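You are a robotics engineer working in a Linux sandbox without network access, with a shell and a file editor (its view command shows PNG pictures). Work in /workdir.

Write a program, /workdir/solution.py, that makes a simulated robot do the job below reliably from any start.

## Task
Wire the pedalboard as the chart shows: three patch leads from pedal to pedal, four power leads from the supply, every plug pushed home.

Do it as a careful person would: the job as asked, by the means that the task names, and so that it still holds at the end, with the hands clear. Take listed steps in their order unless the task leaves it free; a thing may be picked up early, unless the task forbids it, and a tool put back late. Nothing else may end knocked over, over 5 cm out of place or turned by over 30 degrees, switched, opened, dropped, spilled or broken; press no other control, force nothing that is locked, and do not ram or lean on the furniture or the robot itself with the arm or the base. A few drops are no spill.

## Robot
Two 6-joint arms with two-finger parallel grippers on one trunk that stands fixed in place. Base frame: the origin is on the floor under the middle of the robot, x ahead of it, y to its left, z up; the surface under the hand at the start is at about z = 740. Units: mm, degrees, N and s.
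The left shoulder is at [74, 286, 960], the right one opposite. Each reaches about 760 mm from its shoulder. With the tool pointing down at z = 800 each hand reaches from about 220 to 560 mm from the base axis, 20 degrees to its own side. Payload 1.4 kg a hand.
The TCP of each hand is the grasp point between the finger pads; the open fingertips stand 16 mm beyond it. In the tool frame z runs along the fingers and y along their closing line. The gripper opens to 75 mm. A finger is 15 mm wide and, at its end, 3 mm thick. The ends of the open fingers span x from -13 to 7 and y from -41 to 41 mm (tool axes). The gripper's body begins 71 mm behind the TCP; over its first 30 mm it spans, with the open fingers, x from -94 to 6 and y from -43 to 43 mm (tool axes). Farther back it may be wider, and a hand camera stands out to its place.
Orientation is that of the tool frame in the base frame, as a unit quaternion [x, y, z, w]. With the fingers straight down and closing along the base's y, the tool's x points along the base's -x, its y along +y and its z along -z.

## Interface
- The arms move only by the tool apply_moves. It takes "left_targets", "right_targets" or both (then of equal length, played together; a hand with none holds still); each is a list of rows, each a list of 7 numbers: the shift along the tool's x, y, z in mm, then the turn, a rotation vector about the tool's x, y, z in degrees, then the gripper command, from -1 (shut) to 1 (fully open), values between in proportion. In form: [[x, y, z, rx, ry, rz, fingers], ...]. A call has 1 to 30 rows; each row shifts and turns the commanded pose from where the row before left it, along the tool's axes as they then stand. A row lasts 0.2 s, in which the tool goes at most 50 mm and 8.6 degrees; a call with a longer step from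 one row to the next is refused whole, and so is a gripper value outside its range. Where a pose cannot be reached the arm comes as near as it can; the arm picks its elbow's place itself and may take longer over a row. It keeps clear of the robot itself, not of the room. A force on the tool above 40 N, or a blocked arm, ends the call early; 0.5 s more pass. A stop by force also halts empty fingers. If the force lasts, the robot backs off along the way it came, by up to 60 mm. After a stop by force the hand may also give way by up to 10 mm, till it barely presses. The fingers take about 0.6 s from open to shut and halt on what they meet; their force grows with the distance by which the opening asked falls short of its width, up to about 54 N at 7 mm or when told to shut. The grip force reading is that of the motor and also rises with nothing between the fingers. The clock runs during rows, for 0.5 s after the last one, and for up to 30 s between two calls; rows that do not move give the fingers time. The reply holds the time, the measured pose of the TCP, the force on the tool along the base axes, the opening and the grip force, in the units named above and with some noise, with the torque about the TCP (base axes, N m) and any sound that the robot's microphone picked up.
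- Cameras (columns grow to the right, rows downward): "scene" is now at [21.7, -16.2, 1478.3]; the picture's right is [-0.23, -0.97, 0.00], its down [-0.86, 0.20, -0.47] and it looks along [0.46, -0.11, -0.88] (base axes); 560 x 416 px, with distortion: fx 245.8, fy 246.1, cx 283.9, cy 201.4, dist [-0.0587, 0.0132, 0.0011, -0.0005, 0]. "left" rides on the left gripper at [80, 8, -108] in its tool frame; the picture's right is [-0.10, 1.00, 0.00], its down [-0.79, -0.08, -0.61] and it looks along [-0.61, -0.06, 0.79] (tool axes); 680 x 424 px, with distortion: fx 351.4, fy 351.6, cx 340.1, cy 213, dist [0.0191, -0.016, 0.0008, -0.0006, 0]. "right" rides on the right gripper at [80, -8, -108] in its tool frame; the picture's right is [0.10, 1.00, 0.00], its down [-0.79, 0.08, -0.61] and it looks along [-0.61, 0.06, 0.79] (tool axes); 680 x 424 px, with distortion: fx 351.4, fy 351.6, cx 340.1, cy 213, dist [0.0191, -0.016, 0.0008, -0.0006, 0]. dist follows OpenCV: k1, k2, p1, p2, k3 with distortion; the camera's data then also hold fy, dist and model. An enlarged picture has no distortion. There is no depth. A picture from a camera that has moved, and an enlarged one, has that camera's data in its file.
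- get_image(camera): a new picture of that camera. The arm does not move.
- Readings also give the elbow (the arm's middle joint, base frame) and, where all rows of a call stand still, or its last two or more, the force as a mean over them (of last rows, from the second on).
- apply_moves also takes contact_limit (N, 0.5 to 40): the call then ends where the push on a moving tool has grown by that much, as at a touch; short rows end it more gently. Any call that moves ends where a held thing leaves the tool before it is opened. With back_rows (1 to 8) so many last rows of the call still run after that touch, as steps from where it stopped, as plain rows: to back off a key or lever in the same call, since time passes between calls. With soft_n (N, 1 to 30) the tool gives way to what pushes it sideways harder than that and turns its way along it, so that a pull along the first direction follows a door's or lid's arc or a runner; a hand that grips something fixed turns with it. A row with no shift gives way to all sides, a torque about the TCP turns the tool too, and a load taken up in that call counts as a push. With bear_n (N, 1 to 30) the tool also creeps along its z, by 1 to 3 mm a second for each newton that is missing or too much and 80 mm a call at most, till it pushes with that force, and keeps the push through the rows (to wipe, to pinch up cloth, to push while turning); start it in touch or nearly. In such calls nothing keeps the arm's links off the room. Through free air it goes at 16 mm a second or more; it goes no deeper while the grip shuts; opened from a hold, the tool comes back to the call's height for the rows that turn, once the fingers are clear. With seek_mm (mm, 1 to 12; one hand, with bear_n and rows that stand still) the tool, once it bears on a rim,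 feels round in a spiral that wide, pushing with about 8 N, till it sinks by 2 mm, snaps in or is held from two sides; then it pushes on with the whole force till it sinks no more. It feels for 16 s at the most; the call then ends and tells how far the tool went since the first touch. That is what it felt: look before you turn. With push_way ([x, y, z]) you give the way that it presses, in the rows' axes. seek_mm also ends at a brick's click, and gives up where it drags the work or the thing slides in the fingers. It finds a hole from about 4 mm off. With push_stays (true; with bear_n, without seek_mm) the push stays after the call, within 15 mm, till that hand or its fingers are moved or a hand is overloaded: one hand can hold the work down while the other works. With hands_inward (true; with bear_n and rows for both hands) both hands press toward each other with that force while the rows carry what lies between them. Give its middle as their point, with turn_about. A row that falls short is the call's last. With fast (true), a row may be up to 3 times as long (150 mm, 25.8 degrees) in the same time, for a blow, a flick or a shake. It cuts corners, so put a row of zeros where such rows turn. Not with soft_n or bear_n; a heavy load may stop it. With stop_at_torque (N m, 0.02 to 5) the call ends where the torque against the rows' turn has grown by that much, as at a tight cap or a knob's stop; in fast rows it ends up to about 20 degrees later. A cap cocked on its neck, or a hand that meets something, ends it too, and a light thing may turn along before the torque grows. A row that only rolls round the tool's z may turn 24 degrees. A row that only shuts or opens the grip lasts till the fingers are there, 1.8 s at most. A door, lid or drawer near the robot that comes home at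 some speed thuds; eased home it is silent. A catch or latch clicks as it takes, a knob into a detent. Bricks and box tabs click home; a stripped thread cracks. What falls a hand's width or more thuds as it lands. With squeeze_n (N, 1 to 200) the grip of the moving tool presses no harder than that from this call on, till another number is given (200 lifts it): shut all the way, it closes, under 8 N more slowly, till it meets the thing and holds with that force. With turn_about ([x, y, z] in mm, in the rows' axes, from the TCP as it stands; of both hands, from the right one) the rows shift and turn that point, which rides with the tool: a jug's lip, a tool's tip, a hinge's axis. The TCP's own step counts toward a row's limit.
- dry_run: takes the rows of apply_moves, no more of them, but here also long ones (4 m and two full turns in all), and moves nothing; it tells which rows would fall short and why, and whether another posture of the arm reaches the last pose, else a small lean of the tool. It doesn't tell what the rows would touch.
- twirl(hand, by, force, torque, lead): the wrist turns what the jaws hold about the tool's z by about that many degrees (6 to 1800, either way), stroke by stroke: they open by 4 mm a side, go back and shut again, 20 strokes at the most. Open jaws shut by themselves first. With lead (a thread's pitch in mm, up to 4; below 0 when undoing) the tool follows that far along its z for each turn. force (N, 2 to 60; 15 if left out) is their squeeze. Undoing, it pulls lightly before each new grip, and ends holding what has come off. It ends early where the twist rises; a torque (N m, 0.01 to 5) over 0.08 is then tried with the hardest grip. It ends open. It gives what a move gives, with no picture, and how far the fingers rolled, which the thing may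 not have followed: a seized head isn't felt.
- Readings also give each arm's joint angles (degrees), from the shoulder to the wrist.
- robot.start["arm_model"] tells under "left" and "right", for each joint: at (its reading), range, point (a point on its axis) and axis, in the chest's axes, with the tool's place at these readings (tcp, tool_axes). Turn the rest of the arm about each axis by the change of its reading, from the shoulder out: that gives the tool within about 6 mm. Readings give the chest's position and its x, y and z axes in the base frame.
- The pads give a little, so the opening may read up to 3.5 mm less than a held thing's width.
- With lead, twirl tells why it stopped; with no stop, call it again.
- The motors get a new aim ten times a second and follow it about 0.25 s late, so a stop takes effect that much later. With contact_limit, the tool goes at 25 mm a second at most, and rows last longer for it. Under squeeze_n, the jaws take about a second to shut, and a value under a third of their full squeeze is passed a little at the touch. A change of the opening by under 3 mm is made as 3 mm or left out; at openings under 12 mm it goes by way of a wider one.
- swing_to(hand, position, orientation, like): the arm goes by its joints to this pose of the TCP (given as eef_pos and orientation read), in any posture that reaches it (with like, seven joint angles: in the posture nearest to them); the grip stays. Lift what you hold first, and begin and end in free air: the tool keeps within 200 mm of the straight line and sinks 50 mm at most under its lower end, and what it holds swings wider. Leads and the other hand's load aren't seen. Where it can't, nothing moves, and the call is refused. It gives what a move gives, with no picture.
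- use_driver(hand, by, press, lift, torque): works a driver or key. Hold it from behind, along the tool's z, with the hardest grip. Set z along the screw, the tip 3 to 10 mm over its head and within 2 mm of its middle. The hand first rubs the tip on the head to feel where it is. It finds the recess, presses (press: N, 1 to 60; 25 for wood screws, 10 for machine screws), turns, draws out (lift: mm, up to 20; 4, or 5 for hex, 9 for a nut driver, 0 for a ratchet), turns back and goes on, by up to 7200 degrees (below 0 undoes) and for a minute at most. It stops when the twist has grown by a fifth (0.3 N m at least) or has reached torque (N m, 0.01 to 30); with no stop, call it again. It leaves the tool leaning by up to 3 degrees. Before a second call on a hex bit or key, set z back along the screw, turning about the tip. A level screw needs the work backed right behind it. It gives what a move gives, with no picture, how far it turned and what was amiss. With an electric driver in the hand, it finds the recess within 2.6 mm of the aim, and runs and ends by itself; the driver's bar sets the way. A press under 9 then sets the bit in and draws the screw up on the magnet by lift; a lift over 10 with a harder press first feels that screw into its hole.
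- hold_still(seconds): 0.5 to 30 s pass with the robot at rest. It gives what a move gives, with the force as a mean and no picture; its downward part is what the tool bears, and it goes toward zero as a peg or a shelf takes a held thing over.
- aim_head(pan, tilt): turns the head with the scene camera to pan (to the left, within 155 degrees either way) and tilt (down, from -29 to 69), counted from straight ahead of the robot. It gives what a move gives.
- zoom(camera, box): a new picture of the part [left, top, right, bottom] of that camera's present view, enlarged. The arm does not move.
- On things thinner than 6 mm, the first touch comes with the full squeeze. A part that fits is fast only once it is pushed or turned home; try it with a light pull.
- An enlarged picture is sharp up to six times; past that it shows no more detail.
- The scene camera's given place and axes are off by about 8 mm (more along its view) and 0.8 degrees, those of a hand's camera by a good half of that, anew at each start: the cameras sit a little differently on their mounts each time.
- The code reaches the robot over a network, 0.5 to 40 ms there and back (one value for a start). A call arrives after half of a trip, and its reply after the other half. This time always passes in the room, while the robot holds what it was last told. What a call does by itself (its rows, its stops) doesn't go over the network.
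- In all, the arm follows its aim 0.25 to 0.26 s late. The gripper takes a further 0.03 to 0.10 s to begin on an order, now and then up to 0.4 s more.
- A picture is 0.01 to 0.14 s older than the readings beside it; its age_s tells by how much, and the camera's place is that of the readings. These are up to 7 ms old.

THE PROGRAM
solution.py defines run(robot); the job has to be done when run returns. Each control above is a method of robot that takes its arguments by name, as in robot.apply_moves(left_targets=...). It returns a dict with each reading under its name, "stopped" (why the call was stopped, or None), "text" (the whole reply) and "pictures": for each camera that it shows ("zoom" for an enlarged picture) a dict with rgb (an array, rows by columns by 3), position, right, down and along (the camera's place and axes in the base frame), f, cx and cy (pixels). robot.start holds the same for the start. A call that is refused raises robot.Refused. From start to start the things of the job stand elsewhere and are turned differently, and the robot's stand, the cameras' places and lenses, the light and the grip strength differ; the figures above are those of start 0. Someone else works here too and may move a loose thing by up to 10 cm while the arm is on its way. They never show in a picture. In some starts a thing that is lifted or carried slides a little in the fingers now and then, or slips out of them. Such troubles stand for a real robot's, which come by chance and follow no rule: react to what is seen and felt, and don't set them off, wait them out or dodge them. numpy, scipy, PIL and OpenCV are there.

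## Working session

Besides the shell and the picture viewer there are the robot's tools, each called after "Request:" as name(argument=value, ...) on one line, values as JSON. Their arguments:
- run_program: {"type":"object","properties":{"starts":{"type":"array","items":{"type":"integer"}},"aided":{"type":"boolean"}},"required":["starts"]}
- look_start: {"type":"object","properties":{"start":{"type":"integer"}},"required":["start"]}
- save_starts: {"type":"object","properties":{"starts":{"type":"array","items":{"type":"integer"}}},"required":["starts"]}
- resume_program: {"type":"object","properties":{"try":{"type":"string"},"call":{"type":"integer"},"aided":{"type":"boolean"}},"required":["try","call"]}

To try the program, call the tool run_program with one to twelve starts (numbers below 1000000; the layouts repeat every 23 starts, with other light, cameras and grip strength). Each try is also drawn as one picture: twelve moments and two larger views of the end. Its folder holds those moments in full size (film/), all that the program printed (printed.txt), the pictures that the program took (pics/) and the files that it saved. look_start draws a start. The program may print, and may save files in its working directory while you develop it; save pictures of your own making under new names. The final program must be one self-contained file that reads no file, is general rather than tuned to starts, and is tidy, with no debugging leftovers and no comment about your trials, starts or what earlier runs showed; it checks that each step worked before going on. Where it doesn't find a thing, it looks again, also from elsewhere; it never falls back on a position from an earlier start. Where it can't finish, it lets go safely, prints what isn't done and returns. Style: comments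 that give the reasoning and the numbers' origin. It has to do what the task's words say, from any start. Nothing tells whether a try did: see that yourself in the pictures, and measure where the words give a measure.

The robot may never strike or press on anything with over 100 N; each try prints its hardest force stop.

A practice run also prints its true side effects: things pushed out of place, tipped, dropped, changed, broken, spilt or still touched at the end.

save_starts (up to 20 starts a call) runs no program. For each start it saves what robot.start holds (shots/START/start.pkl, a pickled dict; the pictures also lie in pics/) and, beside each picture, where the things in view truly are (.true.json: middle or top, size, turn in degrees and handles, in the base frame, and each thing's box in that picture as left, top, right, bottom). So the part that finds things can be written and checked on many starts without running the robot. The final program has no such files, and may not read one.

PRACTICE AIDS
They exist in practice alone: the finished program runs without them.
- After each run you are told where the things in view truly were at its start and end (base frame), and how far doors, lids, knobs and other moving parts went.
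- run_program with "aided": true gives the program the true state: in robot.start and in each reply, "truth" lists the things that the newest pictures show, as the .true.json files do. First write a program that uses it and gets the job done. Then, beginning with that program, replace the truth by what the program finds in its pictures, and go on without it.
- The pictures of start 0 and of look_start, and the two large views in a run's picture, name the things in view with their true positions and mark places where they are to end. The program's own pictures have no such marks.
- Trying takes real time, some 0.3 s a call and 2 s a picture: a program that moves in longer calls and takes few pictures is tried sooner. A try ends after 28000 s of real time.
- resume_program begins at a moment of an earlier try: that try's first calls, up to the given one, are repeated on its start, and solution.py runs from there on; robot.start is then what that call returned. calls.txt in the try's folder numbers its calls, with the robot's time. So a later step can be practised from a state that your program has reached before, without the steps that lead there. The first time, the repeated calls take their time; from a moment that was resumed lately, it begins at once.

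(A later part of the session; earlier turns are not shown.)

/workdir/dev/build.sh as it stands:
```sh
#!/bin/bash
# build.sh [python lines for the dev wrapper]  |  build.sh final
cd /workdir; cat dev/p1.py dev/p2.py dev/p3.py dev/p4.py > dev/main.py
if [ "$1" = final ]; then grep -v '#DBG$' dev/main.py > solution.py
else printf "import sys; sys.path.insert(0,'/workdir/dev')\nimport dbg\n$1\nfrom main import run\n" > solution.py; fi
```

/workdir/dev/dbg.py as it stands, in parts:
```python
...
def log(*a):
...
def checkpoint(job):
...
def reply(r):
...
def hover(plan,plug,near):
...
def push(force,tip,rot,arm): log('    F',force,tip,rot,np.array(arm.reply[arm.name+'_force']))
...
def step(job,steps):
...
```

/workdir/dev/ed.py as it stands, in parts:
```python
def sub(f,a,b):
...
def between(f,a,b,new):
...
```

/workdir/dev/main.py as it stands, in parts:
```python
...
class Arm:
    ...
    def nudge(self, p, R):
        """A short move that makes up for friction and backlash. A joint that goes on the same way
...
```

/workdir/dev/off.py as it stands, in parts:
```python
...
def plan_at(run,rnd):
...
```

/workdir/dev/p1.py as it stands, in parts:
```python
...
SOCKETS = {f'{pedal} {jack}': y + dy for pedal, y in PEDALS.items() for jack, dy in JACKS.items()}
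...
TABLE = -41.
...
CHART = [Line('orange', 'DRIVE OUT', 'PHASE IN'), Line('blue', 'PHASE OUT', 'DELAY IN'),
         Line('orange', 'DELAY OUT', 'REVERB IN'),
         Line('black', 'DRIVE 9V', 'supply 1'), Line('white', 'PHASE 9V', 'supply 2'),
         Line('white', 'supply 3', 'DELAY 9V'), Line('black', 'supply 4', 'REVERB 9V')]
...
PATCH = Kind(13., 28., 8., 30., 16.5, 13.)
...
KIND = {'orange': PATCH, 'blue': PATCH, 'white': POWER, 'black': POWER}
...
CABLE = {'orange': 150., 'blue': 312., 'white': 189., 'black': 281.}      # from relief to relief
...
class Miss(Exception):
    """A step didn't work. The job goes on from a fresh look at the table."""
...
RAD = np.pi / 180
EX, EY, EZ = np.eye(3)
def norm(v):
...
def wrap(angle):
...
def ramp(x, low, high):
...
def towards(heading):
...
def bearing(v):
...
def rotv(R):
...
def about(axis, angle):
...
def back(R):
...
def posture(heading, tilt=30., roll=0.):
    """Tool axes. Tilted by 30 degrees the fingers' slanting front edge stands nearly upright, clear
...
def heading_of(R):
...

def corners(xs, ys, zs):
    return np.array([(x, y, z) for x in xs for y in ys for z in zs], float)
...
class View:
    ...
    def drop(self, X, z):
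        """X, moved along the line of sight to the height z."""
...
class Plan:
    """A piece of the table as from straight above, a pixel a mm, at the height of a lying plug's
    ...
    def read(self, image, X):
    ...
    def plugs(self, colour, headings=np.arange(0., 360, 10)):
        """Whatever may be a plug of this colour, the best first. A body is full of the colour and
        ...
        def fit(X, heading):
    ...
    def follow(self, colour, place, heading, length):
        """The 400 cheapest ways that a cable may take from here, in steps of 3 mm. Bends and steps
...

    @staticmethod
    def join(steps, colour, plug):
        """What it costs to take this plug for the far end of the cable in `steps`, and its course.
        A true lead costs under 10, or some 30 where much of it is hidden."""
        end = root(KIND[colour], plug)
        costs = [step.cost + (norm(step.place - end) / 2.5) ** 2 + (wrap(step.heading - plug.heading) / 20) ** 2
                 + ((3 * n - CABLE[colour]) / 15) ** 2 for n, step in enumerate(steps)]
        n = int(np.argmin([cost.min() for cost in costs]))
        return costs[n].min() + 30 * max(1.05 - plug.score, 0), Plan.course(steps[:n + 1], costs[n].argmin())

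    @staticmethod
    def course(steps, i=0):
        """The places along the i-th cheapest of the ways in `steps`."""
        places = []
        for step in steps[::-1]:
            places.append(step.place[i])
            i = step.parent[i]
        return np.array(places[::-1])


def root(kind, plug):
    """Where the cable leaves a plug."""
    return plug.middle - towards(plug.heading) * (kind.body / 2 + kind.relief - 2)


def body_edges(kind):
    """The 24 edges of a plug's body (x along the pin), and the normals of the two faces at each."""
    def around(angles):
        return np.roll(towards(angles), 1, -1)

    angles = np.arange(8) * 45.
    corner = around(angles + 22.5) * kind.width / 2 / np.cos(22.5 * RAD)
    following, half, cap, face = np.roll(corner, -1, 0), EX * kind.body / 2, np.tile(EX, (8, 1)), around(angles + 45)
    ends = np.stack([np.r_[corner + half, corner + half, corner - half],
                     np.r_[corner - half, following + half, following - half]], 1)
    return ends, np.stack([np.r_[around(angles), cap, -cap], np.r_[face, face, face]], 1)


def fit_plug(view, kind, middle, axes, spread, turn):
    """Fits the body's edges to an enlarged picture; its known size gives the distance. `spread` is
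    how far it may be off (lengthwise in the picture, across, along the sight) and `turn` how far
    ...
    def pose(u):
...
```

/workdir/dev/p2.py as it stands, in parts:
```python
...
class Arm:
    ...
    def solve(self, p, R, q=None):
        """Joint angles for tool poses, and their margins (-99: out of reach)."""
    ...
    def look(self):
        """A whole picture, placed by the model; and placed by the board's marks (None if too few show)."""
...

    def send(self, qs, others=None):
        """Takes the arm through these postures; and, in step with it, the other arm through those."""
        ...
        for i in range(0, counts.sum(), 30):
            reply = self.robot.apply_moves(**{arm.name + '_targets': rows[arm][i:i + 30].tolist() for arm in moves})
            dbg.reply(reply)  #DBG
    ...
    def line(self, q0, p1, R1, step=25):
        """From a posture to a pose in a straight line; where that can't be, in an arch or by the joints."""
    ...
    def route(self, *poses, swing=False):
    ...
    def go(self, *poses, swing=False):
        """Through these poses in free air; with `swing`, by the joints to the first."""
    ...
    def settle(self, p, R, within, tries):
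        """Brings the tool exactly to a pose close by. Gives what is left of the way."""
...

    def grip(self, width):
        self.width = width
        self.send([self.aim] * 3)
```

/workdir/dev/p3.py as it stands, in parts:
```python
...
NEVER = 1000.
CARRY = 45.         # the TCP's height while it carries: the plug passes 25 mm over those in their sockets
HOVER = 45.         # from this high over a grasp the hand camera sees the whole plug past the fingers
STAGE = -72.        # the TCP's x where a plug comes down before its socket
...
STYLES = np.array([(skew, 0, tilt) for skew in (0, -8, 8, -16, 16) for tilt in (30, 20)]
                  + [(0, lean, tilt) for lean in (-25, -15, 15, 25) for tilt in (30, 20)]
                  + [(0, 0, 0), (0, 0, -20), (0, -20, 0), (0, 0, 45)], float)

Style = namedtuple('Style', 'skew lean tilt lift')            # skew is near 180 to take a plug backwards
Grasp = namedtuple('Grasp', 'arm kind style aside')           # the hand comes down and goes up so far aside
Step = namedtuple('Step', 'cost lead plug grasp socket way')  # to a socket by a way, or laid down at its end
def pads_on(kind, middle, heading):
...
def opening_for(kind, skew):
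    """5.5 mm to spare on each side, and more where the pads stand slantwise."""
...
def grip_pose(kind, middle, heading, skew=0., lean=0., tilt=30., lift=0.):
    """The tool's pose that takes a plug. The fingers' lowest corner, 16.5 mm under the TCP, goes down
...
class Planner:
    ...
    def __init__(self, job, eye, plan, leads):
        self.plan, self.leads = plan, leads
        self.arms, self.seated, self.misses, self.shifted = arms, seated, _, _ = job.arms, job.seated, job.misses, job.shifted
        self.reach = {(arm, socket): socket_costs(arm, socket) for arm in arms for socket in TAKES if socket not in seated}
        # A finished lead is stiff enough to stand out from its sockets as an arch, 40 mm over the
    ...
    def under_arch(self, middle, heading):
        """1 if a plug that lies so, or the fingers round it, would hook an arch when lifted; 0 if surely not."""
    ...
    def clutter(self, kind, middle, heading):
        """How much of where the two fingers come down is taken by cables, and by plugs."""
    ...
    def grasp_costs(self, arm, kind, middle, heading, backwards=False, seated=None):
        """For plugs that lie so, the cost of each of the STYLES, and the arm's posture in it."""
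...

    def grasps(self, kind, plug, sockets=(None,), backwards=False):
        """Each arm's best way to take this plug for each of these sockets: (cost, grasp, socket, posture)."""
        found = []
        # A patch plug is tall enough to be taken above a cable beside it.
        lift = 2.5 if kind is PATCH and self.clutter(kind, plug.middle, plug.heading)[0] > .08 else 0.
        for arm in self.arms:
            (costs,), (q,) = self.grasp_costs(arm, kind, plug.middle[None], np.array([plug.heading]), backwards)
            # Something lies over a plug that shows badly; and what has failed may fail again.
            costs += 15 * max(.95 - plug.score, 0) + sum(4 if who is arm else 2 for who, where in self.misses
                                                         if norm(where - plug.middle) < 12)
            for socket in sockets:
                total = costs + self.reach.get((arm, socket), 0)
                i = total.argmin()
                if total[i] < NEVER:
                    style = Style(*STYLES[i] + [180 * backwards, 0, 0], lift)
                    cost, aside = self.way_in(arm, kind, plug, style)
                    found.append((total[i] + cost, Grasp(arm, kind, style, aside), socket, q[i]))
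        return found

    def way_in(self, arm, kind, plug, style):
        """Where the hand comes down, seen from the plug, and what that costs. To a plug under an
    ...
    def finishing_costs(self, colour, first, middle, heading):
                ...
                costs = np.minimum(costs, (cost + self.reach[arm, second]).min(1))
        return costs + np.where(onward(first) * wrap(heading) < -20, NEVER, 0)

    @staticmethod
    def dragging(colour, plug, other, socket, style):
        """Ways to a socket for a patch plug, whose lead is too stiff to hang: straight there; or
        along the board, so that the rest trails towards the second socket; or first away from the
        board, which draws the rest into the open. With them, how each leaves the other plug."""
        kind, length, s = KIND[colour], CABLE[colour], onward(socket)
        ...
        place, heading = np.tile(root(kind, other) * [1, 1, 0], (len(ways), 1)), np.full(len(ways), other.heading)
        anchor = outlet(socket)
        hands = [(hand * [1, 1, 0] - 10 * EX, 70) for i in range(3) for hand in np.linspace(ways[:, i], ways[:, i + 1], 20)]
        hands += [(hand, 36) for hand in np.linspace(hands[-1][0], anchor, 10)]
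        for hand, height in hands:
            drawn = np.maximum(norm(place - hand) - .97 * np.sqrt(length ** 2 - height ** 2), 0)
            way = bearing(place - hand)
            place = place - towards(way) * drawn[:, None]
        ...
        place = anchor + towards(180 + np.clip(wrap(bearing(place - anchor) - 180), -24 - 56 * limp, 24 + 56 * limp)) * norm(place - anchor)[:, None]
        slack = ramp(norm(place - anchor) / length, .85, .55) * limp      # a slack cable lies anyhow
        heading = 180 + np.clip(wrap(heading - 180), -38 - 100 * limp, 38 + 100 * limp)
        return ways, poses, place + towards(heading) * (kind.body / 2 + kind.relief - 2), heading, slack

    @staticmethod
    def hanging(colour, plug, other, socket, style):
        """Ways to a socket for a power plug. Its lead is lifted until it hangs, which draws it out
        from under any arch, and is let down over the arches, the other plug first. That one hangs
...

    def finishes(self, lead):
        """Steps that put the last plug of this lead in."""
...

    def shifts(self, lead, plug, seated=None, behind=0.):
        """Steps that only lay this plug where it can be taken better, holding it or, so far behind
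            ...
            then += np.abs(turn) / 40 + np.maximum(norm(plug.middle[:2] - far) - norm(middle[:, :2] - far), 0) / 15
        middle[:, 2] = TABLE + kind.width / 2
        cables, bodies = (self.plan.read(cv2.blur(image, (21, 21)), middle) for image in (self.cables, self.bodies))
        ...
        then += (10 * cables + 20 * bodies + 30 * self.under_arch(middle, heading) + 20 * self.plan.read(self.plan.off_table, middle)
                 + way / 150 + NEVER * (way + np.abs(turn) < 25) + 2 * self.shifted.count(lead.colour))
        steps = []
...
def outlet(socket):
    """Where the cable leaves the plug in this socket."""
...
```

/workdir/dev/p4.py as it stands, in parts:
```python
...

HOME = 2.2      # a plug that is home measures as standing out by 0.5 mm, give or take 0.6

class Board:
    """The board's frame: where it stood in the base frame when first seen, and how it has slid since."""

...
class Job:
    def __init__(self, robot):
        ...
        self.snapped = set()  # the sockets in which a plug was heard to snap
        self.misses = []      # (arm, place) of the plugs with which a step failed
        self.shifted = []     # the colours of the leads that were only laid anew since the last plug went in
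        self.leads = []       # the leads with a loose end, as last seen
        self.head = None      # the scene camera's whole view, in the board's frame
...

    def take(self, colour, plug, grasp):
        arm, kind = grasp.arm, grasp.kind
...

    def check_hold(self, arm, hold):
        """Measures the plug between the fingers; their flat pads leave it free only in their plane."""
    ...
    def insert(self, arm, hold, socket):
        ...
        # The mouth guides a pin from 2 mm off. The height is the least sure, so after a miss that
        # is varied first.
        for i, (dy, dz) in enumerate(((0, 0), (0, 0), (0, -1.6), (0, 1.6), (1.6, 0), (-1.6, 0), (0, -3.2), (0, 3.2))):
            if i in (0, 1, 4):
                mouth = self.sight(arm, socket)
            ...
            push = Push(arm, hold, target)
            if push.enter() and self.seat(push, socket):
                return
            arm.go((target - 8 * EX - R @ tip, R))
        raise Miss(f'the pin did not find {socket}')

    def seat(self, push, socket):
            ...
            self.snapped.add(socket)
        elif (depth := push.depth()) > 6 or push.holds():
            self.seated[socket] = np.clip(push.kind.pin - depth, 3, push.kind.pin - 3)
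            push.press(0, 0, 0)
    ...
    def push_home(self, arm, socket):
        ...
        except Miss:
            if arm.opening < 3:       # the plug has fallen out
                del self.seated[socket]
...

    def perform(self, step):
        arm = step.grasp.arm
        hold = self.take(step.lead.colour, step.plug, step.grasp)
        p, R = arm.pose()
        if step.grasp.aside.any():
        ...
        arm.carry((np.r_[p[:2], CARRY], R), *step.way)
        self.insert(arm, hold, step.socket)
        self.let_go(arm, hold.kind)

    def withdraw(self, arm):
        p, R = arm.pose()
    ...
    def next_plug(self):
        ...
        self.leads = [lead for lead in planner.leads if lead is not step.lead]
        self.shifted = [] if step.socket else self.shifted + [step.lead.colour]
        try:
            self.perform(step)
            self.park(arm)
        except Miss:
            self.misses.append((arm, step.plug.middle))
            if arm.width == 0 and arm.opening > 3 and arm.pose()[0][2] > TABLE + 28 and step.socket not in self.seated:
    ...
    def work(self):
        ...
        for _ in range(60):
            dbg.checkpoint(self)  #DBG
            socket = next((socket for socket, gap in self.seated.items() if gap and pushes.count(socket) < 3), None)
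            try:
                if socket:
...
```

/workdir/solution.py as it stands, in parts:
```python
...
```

View /workdir/dev/m1.png

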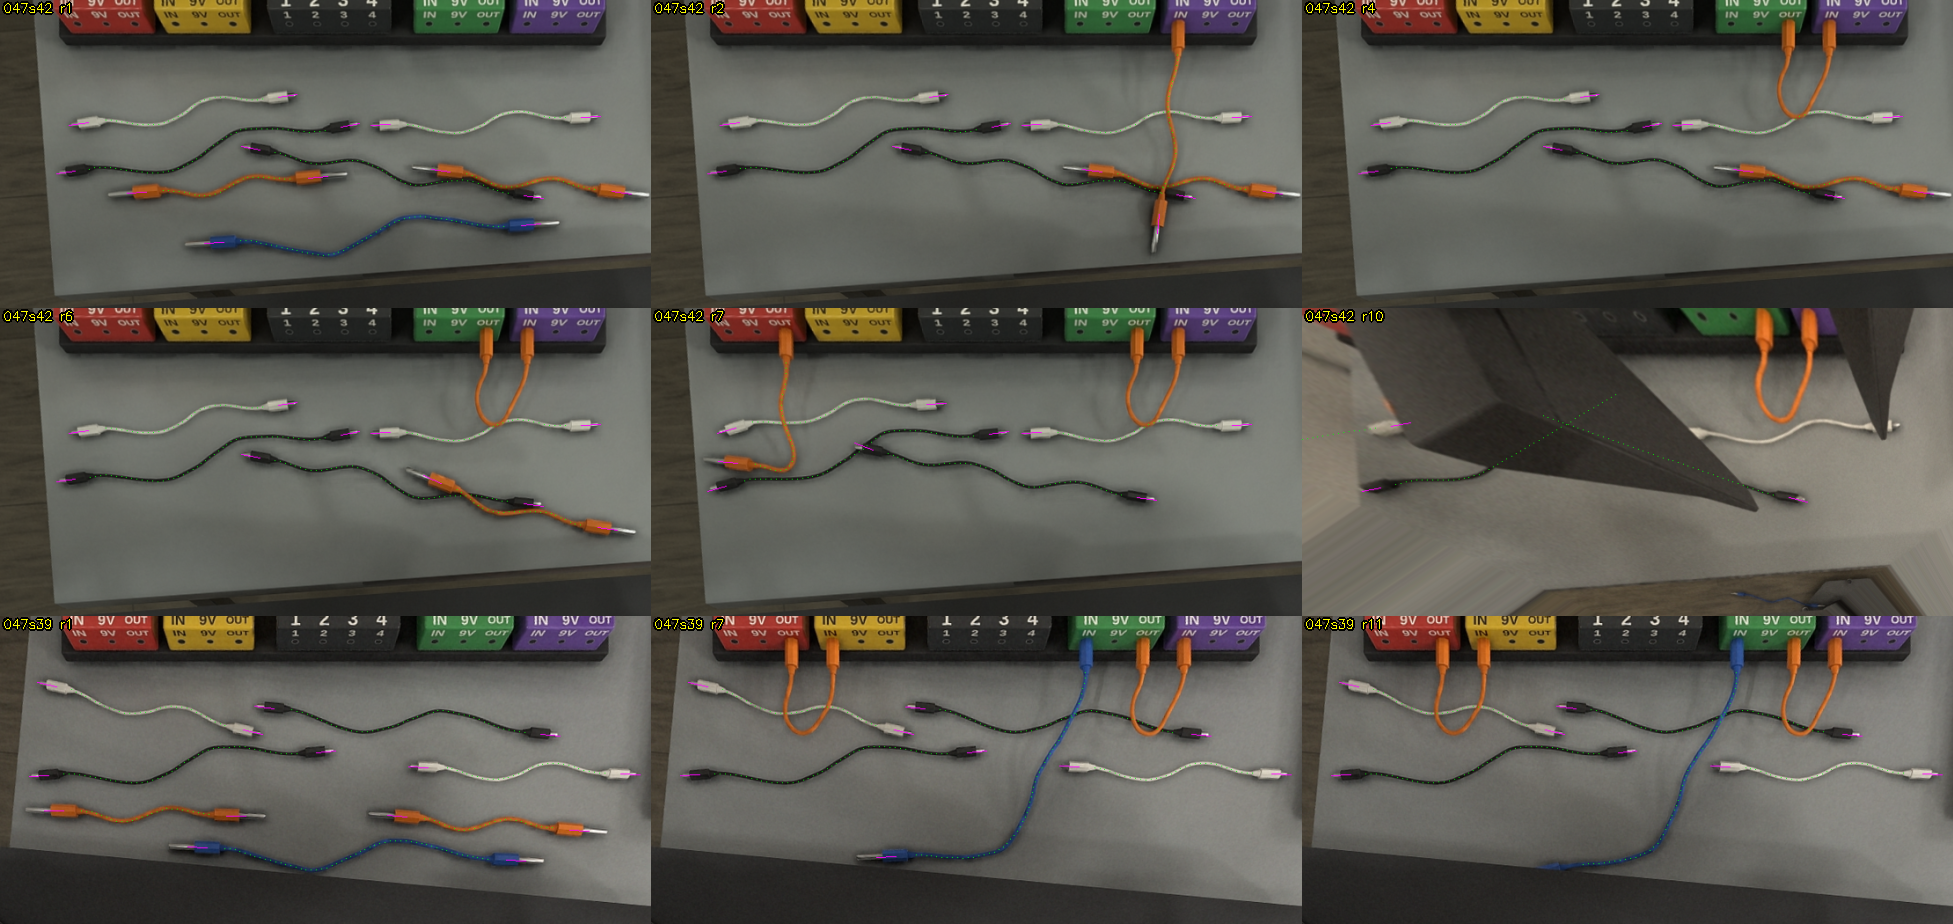

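```bash
cd /workdir/dev; for i in 1 2 3 4; do cp p$i.py p$i.bak; done; cat ed.py; python - <<'E'
from ed import *
# ---- p2
sub('p2.py','''    def send(self, qs, others=None):''','''    def send(self, qs, others=None, **options):''')
sub('p2.py','''rows[arm][i:i + 30].tolist() for arm in moves})''','''rows[arm][i:i + 30].tolist() for arm in moves}, **options)''')
sub('p2.py','''    def grip(self, width):
        self.width = width
        self.send([self.aim] * 3)''','''    def grip(self, width, squeeze=200):
        self.width = width
        self.send([self.aim] * 3, squeeze_n=squeeze)''')
# ---- p3
sub('p3.py','''[(0, 0, 0), (0, 0, -20), (0, -20, 0), (0, 0, 45)]''','''[(-27, 0, 30), (27, 0, 30), (0, 0, 0), (0, 0, -20), (0, -20, 0), (0, 0, 45)]''')
sub('p3.py','''        self.plan, self.leads = plan, leads
        self.arms, self.seated, self.misses, self.shifted = arms, seated, _, _ = job.arms, job.seated, job.misses, job.shifted
''','''        self.eye, self.plan, self.leads, self.known_spots = eye, plan, leads, {}
        self.arms, self.seated, self.misses, self.tries = arms, seated, _, _ = job.arms, job.seated, job.misses, job.tries
''')
between('p3.py','''    def grasps(self, kind, plug''','''    def way_in(''','''    def grasps(self, kind, plug, sockets=(None,), backwards=False):
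        """Each arm's best way to take this plug for each of these sockets: (cost, grasp, socket, posture)."""
        found = []
        # A patch plug is tall enough to be taken above a cable beside it.
        lift = 2.5 if kind is PATCH and self.clutter(kind, plug.middle, plug.heading)[0] > .08 else 0.
        failed = [arm for arm, where in self.misses if norm(where - pads_on(kind, *plug[:2])) < 12]
        for arm in self.arms:
            (costs,), (q,) = self.grasp_costs(arm, kind, plug.middle[None], np.array([plug.heading]), backwards)
            # Something lies over a plug that shows badly; and what has failed may fail again.
            costs += 15 * max(.95 - plug.score, 0) + 2 * (len(failed) + failed.count(arm))
            for socket in sockets:
                total = costs + self.reach.get((arm, socket), 0) + 6 * self.tries.count(socket)
                i = total.argmin()
                if total[i] < NEVER:
                    style = Style(*STYLES[i] + [180 * backwards, 0, 0], lift)
                    cost, aside = self.way_in(arm, kind, plug, style)
                    found.append((total[i] + cost, Grasp(arm, kind, style, aside), socket, q[i]))
        return found

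''')
sub('p3.py','''        return costs + np.where(onward(first) * wrap(heading) < -20, NEVER, 0)
''','''        return costs + np.where(onward(first) * wrap(heading) < -20, NEVER, 0)

    def riding(self, first, middle, heading):
        """1 if the cable comes to such a plug over an arch so close by that the plug hangs nose down."""
        way = bearing(middle - outlet(first))
        return self.under_arch(middle - 25 * towards(heading) - 20 * towards(way), way)
''')
sub('p3.py','''With them, how each leaves the other plug."""''','''With them, how each leaves the other plug, and its risk."""''')
sub('p3.py','''        anchor = outlet(socket)
''','''        anchor, nearest = outlet(socket), length
''')
sub('p3.py','''        for hand, height in hands:
''','''        for hand, height in hands:
            nearest = np.minimum(nearest, norm(place - hand))
''')
between('p3.py','''        slack = ramp(norm(place - anchor)''','''    @staticmethod
    def hanging''','''        heading = 180 + np.clip(wrap(heading - 180), -38 - 100 * limp, 38 + 100 * limp)
        # A slack cable lies anyhow. A stiff one that is pushed swings far out, and sweeps the table.
        risk = 3 * limp * ramp(norm(place - anchor) / length, .85, .55) + (9 - 6 * limp) * ramp(nearest / length, .65, .35)
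        return ways, poses, place + towards(heading) * (kind.body / 2 + kind.relief - 2), heading, risk

''')
between('p3.py','''    @staticmethod
    def hanging''','''    def finishes(''','''    @staticmethod
    def hanging(colour, plug, other, socket, style):
        """Ways to a socket for a power plug. Its lead is lifted until it hangs clear of the arches,
        which draws it out from under them, and is let down in front of them. The other plug hangs
        65 mm behind the hand and touches the table when the hand is about as high as the cable is
        long. A brisk way sideways then tips it over, pin away from the socket."""
        kind, length, s = KIND[colour], CABLE[colour], onward(socket)
        x, along, top = corners((-80, -105, -130), length * np.array([.15, .3, .45, .6]), (length + 50, length + 10)).T
        over, end = np.c_[x, SOCKETS[socket] + s * along, top], np.array([STAGE, SOCKETS[socket], CARRY])
        start, touch = np.r_[plug.middle[:2], CARRY + 15], over * [1, 1, 0] + length * EZ
        tipped = touch + np.outer(STAGE - x, EX) / 4 - [0, 65 * s, 55]
        ways = np.stack(np.broadcast_arrays(start, np.c_[0 * x + min(start[0], -90), 0 * x + start[1], top], over, touch, tipped, end), 1)
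        headings = wrap(plug.heading + style.skew) * np.array([1, .4, 0, 0, 0, 0])
        # So high up the wrist reaches only with the hand more nearly level.
        poses = posture(headings, np.array([style.tilt, 60, 60, 52, 47, style.tilt]), -style.lean * np.sign(headings[0]) * np.eye(6)[0])
        chord = (over - 65 * EX - 15 * s * EY - outlet(socket)) * [1, 1, 0]
        share = np.minimum(norm(chord) / length, .9)
        heading = bearing(chord) - s * 190 * (1 - share)       # the slack bows out, away from the board
        place = outlet(socket) + towards(bearing(chord)) * (share * length)[:, None]
        risk = 3 * ramp(share, .75, .5) + 4 * (top < length + 30)
        return ways, poses, place + towards(heading) * (kind.body / 2 + kind.relief - 2), heading, risk

    def starts(self, lead):
        """Steps that put a first plug of this loose lead in, weighed with the second to follow."""
        steps, kind = [], KIND[lead.colour]
        travel = self.dragging if kind is PATCH else self.hanging
        sockets = [socket for line in CHART if line.colour == lead.colour and not set(line) & set(self.seated) for socket in line[1:]]
        # Leads with no plug beyond the reach of the arches to come should go first. So should the
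        # one nearest the table's edge, before the stiff cable of another can push it over.
        wait = 4 * max(ramp(np.hypot(plug.middle[0] / 170, plug.middle[1] / 290), .9, 1.1) for plug in lead.plugs)
        if kind is PATCH:
            wait += 6 * ramp(max(lead.course[:, 0].mean() - other.course[:, 0].mean()
                                 for other in self.leads if KIND[other.colour] is PATCH), 10, 40)
        for plug in lead.plugs:
            other = next((p for p in lead.plugs if p is not plug), plug)
            for cost, grasp, socket, _ in self.grasps(kind, plug, sockets):
                start = plug._replace(middle=plug.middle + grasp.aside)
                ways, poses, middle, heading, risk = travel(lead.colour, start, other, socket, grasp.style)
                # The other plug may lie 10 mm and 15 degrees off the forecast; at the worst it has to be laid anew.
                then = [self.finishing_costs(lead.colour, socket, middle - 10 * EX, heading + off) for off in (-15, 15)]
                total = (cost + wait + risk + 10 * (other is plug) + norm(np.diff(ways[..., :2], axis=1)).sum(1) / 150
                         + np.minimum(then, 8).mean(0) + 5 * self.under_arch(middle, heading) + 2 * self.riding(socket, middle, heading)
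                         + 10 * self.plan.read(self.plan.off_table, middle) + NEVER * (grasp.arm.solve(ways, poses)[1].min(1) < 1))
                i = total.argmin()
                steps.append(Step(total[i], lead, plug, grasp, socket, list(zip(ways[i], poses))))
                dbg.forecast[id(steps[-1].way)] = i, ways[i, 2, :2], middle[i, :2], wrap(heading[i])  #DBG
        return steps

''')
between('p3.py','''    def shifts(self''','''        middle[:, 2] = TABLE''','''    def spots(self, colour, socket):
        """Places and headings for the last plug of a lead, on the curve that its cable takes by itself
        towards the second socket; and what it would cost to go on from there."""
        if socket not in self.known_spots:
            kind, s = KIND[colour], onward(socket)
            off, share, bend = corners(np.arange(20, 71, 10), (.75, .85, .93), (10, 25, 40)).T
            heading = s * (180 - off - bend)
            middle = (outlet(socket) + towards(s * (180 - off)) * (share * CABLE[colour])[:, None]
                      + towards(heading) * (kind.body / 2 + kind.relief))
            # Once it is let go the cable straightens out; that of a short lead also pushes the plug back.
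            sprung = self.finishing_costs(colour, socket, middle - 18 * EX, heading + s * .7 * bend)
            cost = ((self.finishing_costs(colour, socket, middle, heading) + np.minimum(sprung, 16)) / 2 + 3 * self.riding(socket, middle, heading)
                    + 4 * ramp(CABLE[colour], 300, 150) * (ramp(off + bend, 60, 100) + ramp(share, .9, .7)))
            self.known_spots[socket] = middle, heading, np.where(cost < NEVER / 3, cost, NEVER)
        return map(np.copy, self.known_spots[socket])

    def shifts(self, lead, plug, seated=None, behind=0.):
        """Steps that only lay this plug where it can be taken better, holding it or, so far behind
        the usual place, its cable. They cost the more, the more of them have been in vain."""
        kind = KIND[lead.colour]
        held = kind._replace(grip=kind.grip + behind)
        if lead.socket:
            middle, heading, then = self.spots(lead.colour, lead.socket)
            turn = heading % 360 - plug.heading % 360
        else:
            x, dy, turn = corners(np.arange(-200, -60, 25), np.arange(-90, 91, 30), (-40, 0, 40)).T
            middle, heading = np.c_[x, np.clip(plug.middle[1] + dy, -300, 300), 0 * x], plug.heading + turn
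            then = np.min([self.grasp_costs(arm, kind, middle, heading, seated=seated)[0].min(1) for arm in self.arms], 0)
            # A cable is better drawn than pushed, which might shove its other end off the table.
            far = max(lead.course[[0, -1]], key=lambda end: norm(end - plug.middle))[:2]
            then += np.abs(turn) / 40 + np.maximum(norm(plug.middle[:2] - far) - norm(middle[:, :2] - far), 0) / 15
''')
sub('p3.py','''NEVER * (way + np.abs(turn) < 25) + 2 * self.shifted.count(lead.colour))''','''NEVER * (way + np.abs(turn) < 25 + behind / 3) + 2 * self.tries.count(lead.colour))''')
# ---- p4
sub('p4.py','''        self.misses = []      # (arm, place) of the plugs with which a step failed
        self.shifted = []     # the colours of the leads that were only laid anew since the last plug went in
''','''        self.misses = []      # (arm, place of its pads) of the steps that failed
        self.tries = []       # since the last plug went in: the sockets missed, and the colours laid anew
''')
between('p4.py','''    def take(self''','''    def check_hold(''','''    def take(self, colour, plug, grasp, eye):
        """Takes a plug, or its cable, that was seen so from `eye`."""
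        arm, kind = grasp.arm, grasp.kind
        by_cable, pads = kind.grip > kind.body, pads_on(kind, *plug[:2])
        p, R = grip_pose(kind, np.r_[plug.middle[:2], TABLE + kind.width / 2], plug.heading, *grasp.style)
        arm.width = opening_for(kind, grasp.style.skew)
        arm.go((np.r_[p[:2], 70], R), (p + (HOVER + max(14 * grasp.aside.any(), 30 * by_cable)) * EZ, R), swing=True)
        view = arm.look()[0]
        plan = Plan([view], pads - 120, pads + 120)
        if not by_cable:
            return self.close_on(grasp, *self.find_plug(arm, colour, plug, eye, view, plan))
        # The cable may ride on the arches. It is where the two cameras' lines of sight meet.
        side, z, _ = corners(np.arange(-8, 9), np.arange(TABLE + 2, 16, 2), (0,)).T
        X = eye.drop(pads + np.outer((-8, 0, 8), towards(plug.heading)), z[:, None]) + np.outer(side, towards(plug.heading + 90))[:, None]
        shown = plan.read(plan.ridges[colour], view.drop(X, plan.HEIGHT)).mean(1)
        i = np.argmax(shown - np.abs(side) / 30 - z / 300)
        dbg.log('  cable', side[i], z[i], shown[i])  #DBG
        if shown[i] < .3:
            raise Miss('its cable no longer lies where it was seen')
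        middle = X[i, 1] + plug.middle - pads
        return self.close_on(grasp, np.r_[middle[:2], max(z[i] - 3, TABLE + kind.width / 2)], about(EZ, plug.heading))

    def find_plug(self, arm, colour, plug, eye, view, plan):
        """A plug's middle and axes, as the hand camera shows them."""
        def shows(middle):
            return plan.read(cv2.blur(plan.masks[colour], (11, 11)), view.drop(middle, plan.HEIGHT))

        def fitted(guess, axes):
            middle, turned, strength, _ = self.measure(arm, kind, guess, axes, (3, 1.5, 5), (12, 6, 5))
            dbg.log('  hover', (middle - guess) @ axes, 'z', middle[2] - lying, [pitch_of(axes), pitch_of(turned)], rotv(axes.T @ turned) / RAD, strength)  #DBG
            if strength < 1.3 or norm(view.drop(middle, guess[2]) - guess) > 7:      # weak edges, or those of something else
                middle, turned, strength = guess, axes, min(strength, 1.3)
            elif middle[2] - lying < 2.5 and pitch_of(turned) < STEEP:      # the fit is least sure of its distance
                middle = view.drop(middle, np.clip(middle[2], lying - .7, lying))
            # Seen end on a plug has few edges, and they are the more easily matched by chance.
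            return strength - .012 * max(pitch_of(turned), 0), middle, turned

        kind = KIND[colour]
        lying = TABLE + kind.width / 2
        flat = np.r_[plug.middle[:2], lying]
        near = [other for other in plan.plugs(colour, plug.heading + np.arange(-20., 21, 10)) if norm(other.middle - plug.middle) < 25]
        dbg.hover(plan, plug, near)  #DBG
        guesses = [flat] if shows(flat) > .3 or near else []
        if near:      # in this slanting view a plug's outline seems 4 mm farther off than its body is
            nearer = 4 * towards(heading_of(arm.pose()[1]))
            seen = view.drop(min((other.middle - nearer for other in near), key=lambda at: norm(at - plug.middle)), lying)
            guesses = [seen] if norm(seen - flat) < 4 else [flat, seen]
        fits = [fitted(guess, about(EZ, plug.heading)) for guess in guesses]
        if not any(fit[0] > 1.8 for fit in fits):
            # Its cable may hold it up: nose on the table, or all of it in the air.
            for height, pitch in ((4, 18), (9, 34), (19, 30), (29, 25)):
                ends = np.outer((1, -1), towards(plug.heading)) * kind.body / 2
                front, rear = eye.drop(flat + ends, lying + height + np.array([-1, 1]) * np.sin(pitch * RAD) * kind.body / 2)
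                if shows((front + rear) / 2) > .45:
                    fits.append(fitted((front + rear) / 2, about(EZ, bearing(front - rear)) @ about(EY, pitch)))
        if not fits:
            raise Miss('it no longer lies where it was seen')
        return max(fits, key=lambda fit: fit[0])[1:]

    def close_on(self, grasp, middle, axes):
        """Brings the fingers down round a plug in this pose, and shuts them."""
        arm, kind, heading = grasp.arm, grasp.kind, bearing(axes[:, 0])
        middle = middle + (axes[:, 0] - towards(heading)) * (kind.body / 2 - kind.grip)     # as if level at the pads
        p, R = grip_pose(kind, middle, heading, *grasp.style)
        q, margin = arm.solve(p, R, arm.q)
        if margin < 1:        # the last joint is at its limit: stay a little more askew
            R = about(EZ, -arm.side * np.sign(q[5]) * (1 - max(margin, -8))) @ R
        detour = [(p + grasp.aside + height * EZ, R) for height in (HOVER + 14, 19) if grasp.aside.any()]
        arm.send(arm.route(*detour, (p + 19 * EZ, R)))
        arm.settle(p + 14 * EZ, R, 2, 3)
        left = arm.settle(p, R, 1.5, 2)
        dbg.log('  down', left @ about(EZ, heading), arm.reply[arm.name + '_force'])  #DBG
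        if left[2] < -4.5:
            raise Miss('a finger came down on something')
        if pitch_of(axes) > STEEP:      # in a light grip it turns level when it is set down on the table
            arm.grip(0, squeeze=5)
            caught, sink = arm.opening > kind.width - 2.5, (middle[2] - TABLE - kind.width / 2) * EZ
            if not caught:
                arm.grip(opening_for(kind, grasp.style.skew))
            left = arm.settle(p - sink, R, 1, 4)
            middle, axes = middle - sink - left * caught, about(EZ, heading)
            dbg.log('  flatten', caught, arm.opening, sink[2], left)  #DBG
        arm.grip(0)
        dbg.log('  grip', arm.opening, (arm.pose()[0] - p) @ about(EZ, heading))  #DBG
        # The pads give about 1 mm. A cable is too thin to tell; the next look shows if it has come along.
        if kind.grip < kind.body and not kind.width - 2.5 < arm.opening < kind.width + 1:
            raise Miss(f'the fingers closed at {arm.opening:.1f} mm, not on the plug alone')
        p, R = arm.pose()
        along = axes[:, 0] @ R * [1, 0, 1]
        along /= norm(along)
        across = EY * -np.sign(along[0])
        return Hold(kind, (middle + (towards(heading) - axes[:, 0]) * (kind.body / 2 - kind.grip) - p) @ R * [1, 0, 1],
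                    np.array([along, across, np.cross(along, across)]).T)

''')
sub('p4.py','''HOME = 2.2      # a plug that is home measures as standing out by 0.5 mm, give or take 0.6
''','''HOME = 2.2      # a plug that is home measures as standing out by 0.5 mm, give or take 0.6
STEEP = 14.     # a plug that is taken more steeply than this leaves the hand camera too low at the socket

''')
sub('p1.py','''def corners(xs''','''def pitch_of(axes):
    """How far a plug points down."""
    return -np.arcsin(axes[2, 0]) / RAD


def corners(xs''')
sub('p4.py','''        # is varied first.
        for i,''','''        # is varied first.
        drives = 0
        for i,''')
sub('p4.py','''            if push.enter() and self.seat(push, socket):
                return
            arm.go((target - 8 * EX - R @ tip, R))
''','''            if push.enter():
                if self.seat(push, socket):
                    return
                drives += 1
            arm.go((target - 8 * EX - R @ tip, R))
            if drives == 2:       # it gave way but didn't go in: the plug isn't held as it seems
                break
''')
sub('p4.py','''        elif (depth := push.depth()) > 6 or push.holds():
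''','''        elif ((depth := push.depth()) > 15 and push.kind is PATCH) or push.holds():
''')
sub('p4.py','''            if arm.opening < 3:       # the plug has fallen out''','''            if arm.opening < kind.width - 2.5:       # the plug has fallen out''')
sub('p4.py','''    def perform(self, step):
        arm = step.grasp.arm
        hold = self.take(step.lead.colour, step.plug, step.grasp)
''','''    def perform(self, step, eye):
        arm = step.grasp.arm
        hold = self.take(step.lead.colour, step.plug, step.grasp, eye)
        self.tries.append(step.socket or step.lead.colour)
''')
sub('p4.py','''        self.insert(arm, hold, step.socket)
        self.let_go(arm, hold.kind)
''','''        self.insert(arm, hold, step.socket)
        self.tries.clear()
        self.let_go(arm, hold.kind)
''')
sub('p4.py','''        self.shifted = [] if step.socket else self.shifted + [step.lead.colour]
        try:
            self.perform(step)''','''        try:
            self.perform(step, planner.eye)''')
sub('p4.py','''self.misses.append((arm, step.plug.middle))''','''self.misses.append((arm, pads_on(step.grasp.kind, *step.plug[:2])))''')
sub('p4.py','''            dbg.checkpoint(self)  #DBG
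''','''            dbg.checkpoint(self)  #DBG
            pushes = [socket for socket in pushes if socket in self.seated]
''')
E
./build.sh "dbg.STOP=34"; cat > t14.py <<'E'
from off import *
for a in sys.argv[1:]:
    run,rs=a.split(':')
    for r in rs.split(','):
        import io,contextlib
        b=io.StringIO()
        with contextlib.redirect_stdout(b): plan_at(run.replace('s','_start'),int(r))
        L=[l for l in b.getvalue().split('\n') if l and not l.startswith(' lead')]
        print('\n'.join(l.replace('.00','') for l in L[:int(os.environ.get('N',3))]))
E
python t14.py 047s42:1 047s25:1,9,10,22 047s34:1,16,17,18 047s35:8,14,17 047s39:1,6,7,11 047s36:10,19
```

```text
def sub(f,a,b):
    f='/workdir/dev/'+f; s=open(f).read(); assert s.count(a)==1,(f,s.count(a),a); open(f,'w').write(s.replace(a,b))
def between(f,a,b,new):
    f='/workdir/dev/'+f; s=open(f).read(); assert s.count(a)==1,(f,s.count(a),a); i=s.index(a); j=s.index(b,i) if b else len(s); open(f,'w').write(s[:i]+new+s[j:])
## 047_start42 1 1.5 1.8
 step 11.99 blue [-225.7 125.9] 93.03 left (-16 0 20 0) [0.0 0.0] PHASE OUT (1 [-72.0 176.0] [-189.2 -120.1] -109.85)
    or 16.31 orange [-168.5 214.0] 93.31 left (0 0 30 0) [0.0 0.0] DRIVE OUT (0 [-104.2 212.7] [-180.8 142.2] -142)
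## 047_start25 1 1.7 1.9
 step 13.76 orange [-176.4 -268.2] -100.54 right (0 -15 30 0) [0.0 0.0] REVERB IN (0 [-106.8 -230.7] [-178.5 -143.2] 142)
    or 14.09 orange [-142.9 -85.1] 77.40 right (0 0 20 0) [0.0 0.0] DELAY OUT (0 [-95.6 -140.4] [-184.1 -225.1] -142)
## 047_start25 9 0.9 6.5
 step 3.23 white [-71.3 -15.4] 90.46 right (0 0 30 0) [10.0 0.0] DELAY 9V (6 [-80.0 -23.6] [-148.4 -21.2] 101.10)
    or 9.49 white [-71.3 -15.4] 90.46 right (0 0 30 0) [10.0 0.0] PHASE 9V (0 [-80.0 108.7] [-147.8 106.1] -99.24)
## 047_start25 10 1.0 0.1
 step 0.85 white [-71.7 -11.5] 65.64 right (0 0 30 0) [10.0 0.0] supply 3 
    or 8.35 white [-71.7 -11.5] 65.64 left (-16 0 30 0) [10.0 0.0] supply 3 
## 047_start25 22 0.8 1.2
 step 10.79 white [-30.6 305.0] 89.38 left (-16 0 30 0) [0.0 0.0] PHASE 9V (0 [-80.0 108.7] [-147.8 106.1] -99.24)
    or 15.78 white [-30.6 305.0] 89.38 right (0 15 30 0) [0.0 0.0] PHASE 9V (0 [-80.0 108.7] [-147.8 106.1] -99.24)
## 047_start34 1 1.6 2.0
 step 9.37 blue [-260.8 -88.7] -98.79 right (8 0 20 0) [0.0 0.0] DELAY IN (0 [-134.9 -100.2] [-203.0 167.2] 110.90)
    or 15.06 blue [-206.1 246.9] 79.92 right (0 0 30 0) [0.0 0.0] PHASE OUT (0 [-116.7 153.0] [-257.5 -65.3] -98.02)
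## 047_start34 16 0.3 0.5
 step 16.38 white [47.2 361.0] 61.12 left (-8 0 30 0) [0.0 0.0] PHASE 9V (10 [-105.0 80.3] [-178.8 79.9] -119.73)
## 047_start34 17 0.3 1.3
 step 24.03 white [-183.8 160.5] 113.17 right (180 0 20 0) [0.0 0.0] None ([-169.3 0.2 -23.8] 80)
    or 27.20 white [-190.9 161.6] 120 right TUG 60.50 (180 0 30 0) [0.0 0.0] None ([-161.1 47.2 -23.8] 80)
## 047_start34 18 0.4 1.5
 step 47.44 white [-137.8 -7.9] -122.84 left (0 0 30 0) [-15.0 -26.0] None ([-143.5 -7.3 -23.8] -90)
    or 47.44 white [-137.8 -7.9] -122.84 right (180 0 30 0) [-15.0 -26.0] None ([-143.5 -20.3 -23.8] 90)
## 047_start35 8 0.9 11.1
 step 6.62 black [-51.7 0.4] 90.57 right (0 0 30 0) [0.0 0.0] REVERB 9V (14 [-105.0 -74.4] [-167.7 -71.8] 82.54)
    or 7.19 black [-51.7 0.4] 90.57 left (-8 0 30 0) [0.0 0.0] DRIVE 9V (14 [-105.0 74.4] [-167.7 71.8] -82.54)
## 047_start35 14 0.8 3.3
 step 8.38 black [-92.5 187.7] 114.43 left (0 0 30 0) [-50.0 0.0] supply 1 (14 [-105.0 213.6] [-167.7 216.2] 82.54)
    or 8.54 black [-92.5 187.7] 114.43 left (0 0 30 0) [-50.0 0.0] DRIVE 9V (14 [-105.0 74.4] [-167.7 71.8] -82.54)
## 047_start35 17 0.7 0.7
 step 17.59 black [45.8 274.4] 22.06 left TUG 90.50 (0 25 30 0) [0.0 0.0] None ([-113.3 224.2 -21.3] 100)
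## 047_start39 1 1.7 1.4
 step 14.61 orange [-193.1 -267.7] -94.63 right (0 0 30 0) [0.0 0.0] REVERB IN (0 [-112.4 -230.6] [-180.8 -142.2] 142)
    or 17.83 orange [-178.8 -82.6] 84.61 right (0 0 30 0) [0.0 0.0] DELAY OUT (0 [-107.6 -139.5] [-187.9 -218.1] -142)
## 047_start39 6 1.1 0.5
 step 18.64 blue [-227.5 -196.0] -90.55 right (0 -15 20 0) [0.0 0.0] DELAY IN (6 [-72.0 -196.0] [-211.5 90.5] 102.21)
    or 24.41 blue [-227.5 -196.0] -90.55 left (0 -15 30 0) [0.0 0.0] DELAY IN (1 [-72.0 -176.0] [-213.8 108.8] 96.57)
## 047_start39 7 1.1 1.2
 step 16.94 blue [-222.0 106.5] 87.33 left TUG 81 (180 -25 30 0) [0.0 0.0] None ([-155.2 57.9 -20.6] -100)
    or 17.50 blue [-227.6 106.6] 91.33 left TUG 96 (180 -25 30 0) [0.0 0.0] None ([-157.8 43.2 -20.6] -100)
## 047_start39 11 1.0 1.2
 step 17.71 blue [-244.1 86.2] 102.66 right TUG 96 (0 -25 30 0) [0.0 0.0] None ([-160.1 30.4 -20.6] 80)
    or 17.79 blue [-317.5 21.4] 156 right TUG 156 (0 0 20 0) [0.0 0.0] None ([-175.2 -29.4 -23.8] 80)
## 047_start36 10 0.8 12.1
 step 5.75 black [-32.1 -68.2] -73.63 left (0 0 30 0) [0.0 0.0] DRIVE 9V (22 [-130.0 74.4] [-197.8 71.9] -99.14)
    or 6.74 black [-32.1 -68.2] -73.63 left (0 0 30 0) [0.0 0.0] supply 1 (14 [-105.0 213.6] [-167.7 216.2] 82.54)
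## 047_start36 19 0.6 8.7
 step 7.25 white [-64.0 303.0] 94.94 left (0 0 30 0) [0.0 0.0] PHASE 9V (12 [-105.0 52.0] [-178.9 51.6] -120.26)
    or 7.67 white [-110.1 -303.2] -92.53 left (0 0 30 0) [0.0 0.0] PHASE 9V (12 [-105.0 52.0] [-178.9 51.6] -120.26)
```

```bash
cd /workdir/runs; awk '/^== round/{rd=$3} (rd==7||rd==9||rd==14||rd==15) && /step|cable|down|grip|hover|near|MISS|!/' 047_start39/log.txt | cut -c1-150; for r in 25 30 36 43 45; do awk '/^== round/{rd=$3;t=0} /^ step.*TUG/{t=1; print "r"rd,$3,$4,$5,$6,$7,$8,$9,$10,$11,$12} t && /cable|grip/' 047_start$r/log.txt | paste - - - | cut -c1-170; done; awk '/^ step/{st=$0} /^  grip/{ if (st ~ /\(-?[0-9.]+ -?(15|20|25)\.00/ && st !~ /TUG/) {split(st,a," "); print a[3],a[8],a[9],a[10],a[11],$2,$3,$4,$5} }' 04[267]_start*/log.txt
```

```text
 step 16.75 blue [-222.0 106.5] 87.33 left TUG 81.00 (180.00 -25.00 30.00 0.00) [0.0 0.0] None ([-135.6 62.0 -20.6] -70.00)
  cable -2 0.97
  down [-0.6 -1.1 -1.5] (-0.70 2.10 3.60)
  grip 0.00 [-0.2 0.4 -1.2]
 step 21.47 blue [-245.4 87.0] 104.67 right TUG 96.00 (0.00 -25.00 30.00 0.00) [0.0 0.0] None ([-126.0 35.7 -20.6] 110.00)
  cable 1 0.97
  down [-0.9 0.6 -2.3] (0.50 -0.60 3.80)
  grip 0.00 [2.2 -1.9 -0.3]
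 step 11.92 blue [-228.0 7.8] 108.34 right (0.00 -25.00 30.00 0.00) [0.0 0.0] PHASE OUT 
  near (([2.7 -6.3] 0.13 0.59))
  hover [-3.8 5.4 -3.9] [-3.8 5.4 -4.9] [8.2 6.4 -4.9] z -4.86 [18.0 3.9 0.1] 1.08
  down [-1.2 0.3 -2.8] (-0.10 0.60 3.60)
  grip 0.00 [0.7 -0.0 0.4]
MISS the fingers closed at 0.0 mm, not on the plug alone
 step 17.80 blue [-296.0 52.5] 135.32 right TUG 126.00 (180.00 0.00 -20.00 0.00) [0.0 0.0] None ([-122.2 12.1 -23.8] -70.00)
  cable 0 0.98
  down [-0.1 -0.5 -1.3] (-1.10 -0.20 1.80)
  grip 2.50 [0.5 1.0 1.3]
r5 orange [-195.9 -173.2] 180.00 right TUG 51.00 (180.00 0.00 -20.00	  cable -3 0.97	  grip 2.90 [2.0 0.4 1.5]
r28 white [-18.9 -16.0] 14.00 right TUG 45.50 (0.00 0.00 45.00	  cable -3 0.59	  grip 0.60 [1.4 1.0 -0.1]
r11 black [-119.5 42.2] -88.00 left TUG 90.50 (0.00 0.00 30.00	  cable 1 0.87	  grip 0.00 [1.0 -1.4 0.2]
r14 black [-146.8 42.5] -106.67 left TUG 90.50 (0.00 0.00 30.00	  cable -9 0.83	  grip 0.40 [-0.6 -2.0 0.2]
MISS its cable has caught on something	r15 black [-140.0 29.6] -89.33 left TUG 90.50 (0.00 0.00 30.00	  cable -12 0.97
  grip 0.00 [1.4 0.7 0.2]	r16 black [-130.9 12.4] -92.00 left TUG 105.50 (0.00 0.00 30.00	  cable -4 0.52
  grip 1.10 [-1.2 -0.9 0.1]	r17 black [-98.5 9.1] -70.00 left TUG 45.50 (0.00 0.00 30.00	  cable -12 0.91
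  grip 3.20 [0.8 1.5 0.2]	r25 black [-51.0 -35.7] 88.01 right TUG 45.50 (0.00 0.00 20.00	  cable 7 0.00
MISS its cable no longer lies where it was seen	r26 black [-21.2 -47.6] 52.67 right TUG 105.50 (0.00 0.00 30.00	  cable 10 0.85
  grip 0.70 [1.8 0.6 -0.1]		
r11 white [-197.3 135.7] 168.00 left TUG 90.50 (180.00 0.00 30.00	  cable -12 0.00	MISS its cable no longer lies where it was seen
r17 black [-30.8 -138.5] -86.59 left TUG 90.50 (8.00 0.00 20.00	  cable 2 0.89	  grip 0.00 [1.0 1.2 1.0]
r15 white [-204.7 110.0] -163.32 left TUG 90.50 (180.00 0.00 30.00	  cable 1 0.89	  grip 1.10 [-3.5 1.7 0.6]
MISS its cable has caught on something		
blue (0.00 -25.00 20.00 0.00) 12.20 [-0.3 -0.6 2.5]
blue (0.00 -15.00 30.00 0.00) 11.80 [0.4 0.3 2.0]
blue (0.00 -15.00 30.00 0.00) 12.20 [0.2 0.4 -1.7]
white (0.00 15.00 30.00 0.00) 9.10 [0.0 -0.9 0.5]
orange (0.00 15.00 30.00 2.50) 12.90 [-0.5 0.2 -0.1]
white (0.00 15.00 30.00 0.00) 9.10 [0.1 0.2 1.2]
black (0.00 15.00 30.00 0.00) 9.40 [-0.4 -0.3 1.6]
blue (0.00 -15.00 20.00 2.50) 12.40 [0.4 0.4 0.4]
blue (0.00 -15.00 30.00 0.00) 12.40 [1.0 0.2 1.6]
black (0.00 15.00 30.00 0.00) 9.40 [1.4 0.3 0.4]
black (0.00 15.00 30.00 0.00) 9.20 [-1.7 -2.7 2.3]
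black (0.00 15.00 30.00 0.00) 9.30 [-0.5 0.1 -1.1]
white (0.00 15.00 30.00 0.00) 9.30 [-0.1 -0.7 0.5]
black (0.00 15.00 30.00 0.00) 9.30 [0.5 -2.3 1.5]
orange (0.00 15.00 30.00 2.50) 12.20 [0.9 -0.6 0.2]
blue (0.00 -15.00 30.00 0.00) 12.20 [2.6 1.5 2.2]
blue (0.00 -15.00 30.00 0.00) 12.50 [-0.1 -0.9 0.4]
black (0.00 15.00 30.00 0.00) 9.00 [0.1 -1.4 2.5]
blue (0.00 -15.00 20.00 0.00) 12.90 [0.4 0.3 1.2]
blue (0.00 -25.00 30.00 0.00) 0.00 [0.7 -0.0 0.4]
orange (0.00 15.00 30.00 0.00) 12.50 [0.8 -0.2 1.2]
black (0.00 25.00 30.00 0.00) 0.00 [-0.6 2.6 2.9]
black (0.00 25.00 30.00 0.00) 9.40 [0.6 0.6 2.3]
black (0.00 25.00 30.00 0.00) 0.00 [0.2 0.5 -0.9]
```

```bash
cd /workdir/dev; python - <<'E'
from ed import *
sub('p4.py','''            dbg.log('  flatten', caught, arm.opening, sink[2], left)  #DBG
''','''            dbg.log('  flatten', caught, arm.opening, sink[2], left)  #DBG
        elif (by_cable or grasp.style.lean) and not grasp.style.lift:      # the tips have to slide on the table
            arm.nudge(p - 6 * EZ, R)
''')
sub('p4.py','''        arm, kind, heading = grasp.arm, grasp.kind, bearing(axes[:, 0])
        middle = middle + (axes''','''        arm, kind, heading = grasp.arm, grasp.kind, bearing(axes[:, 0])
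        by_cable = kind.grip > kind.body
        middle = middle + (axes''')
sub('p4.py','''        if kind.grip < kind.body and not kind.width''','''        if not by_cable and not kind.width''')
E
./build.sh "dbg.STOP=3; dbg.RESUME='/workdir/runs/047_start25/ck376.pkl'"
```

```text
(no output)
```

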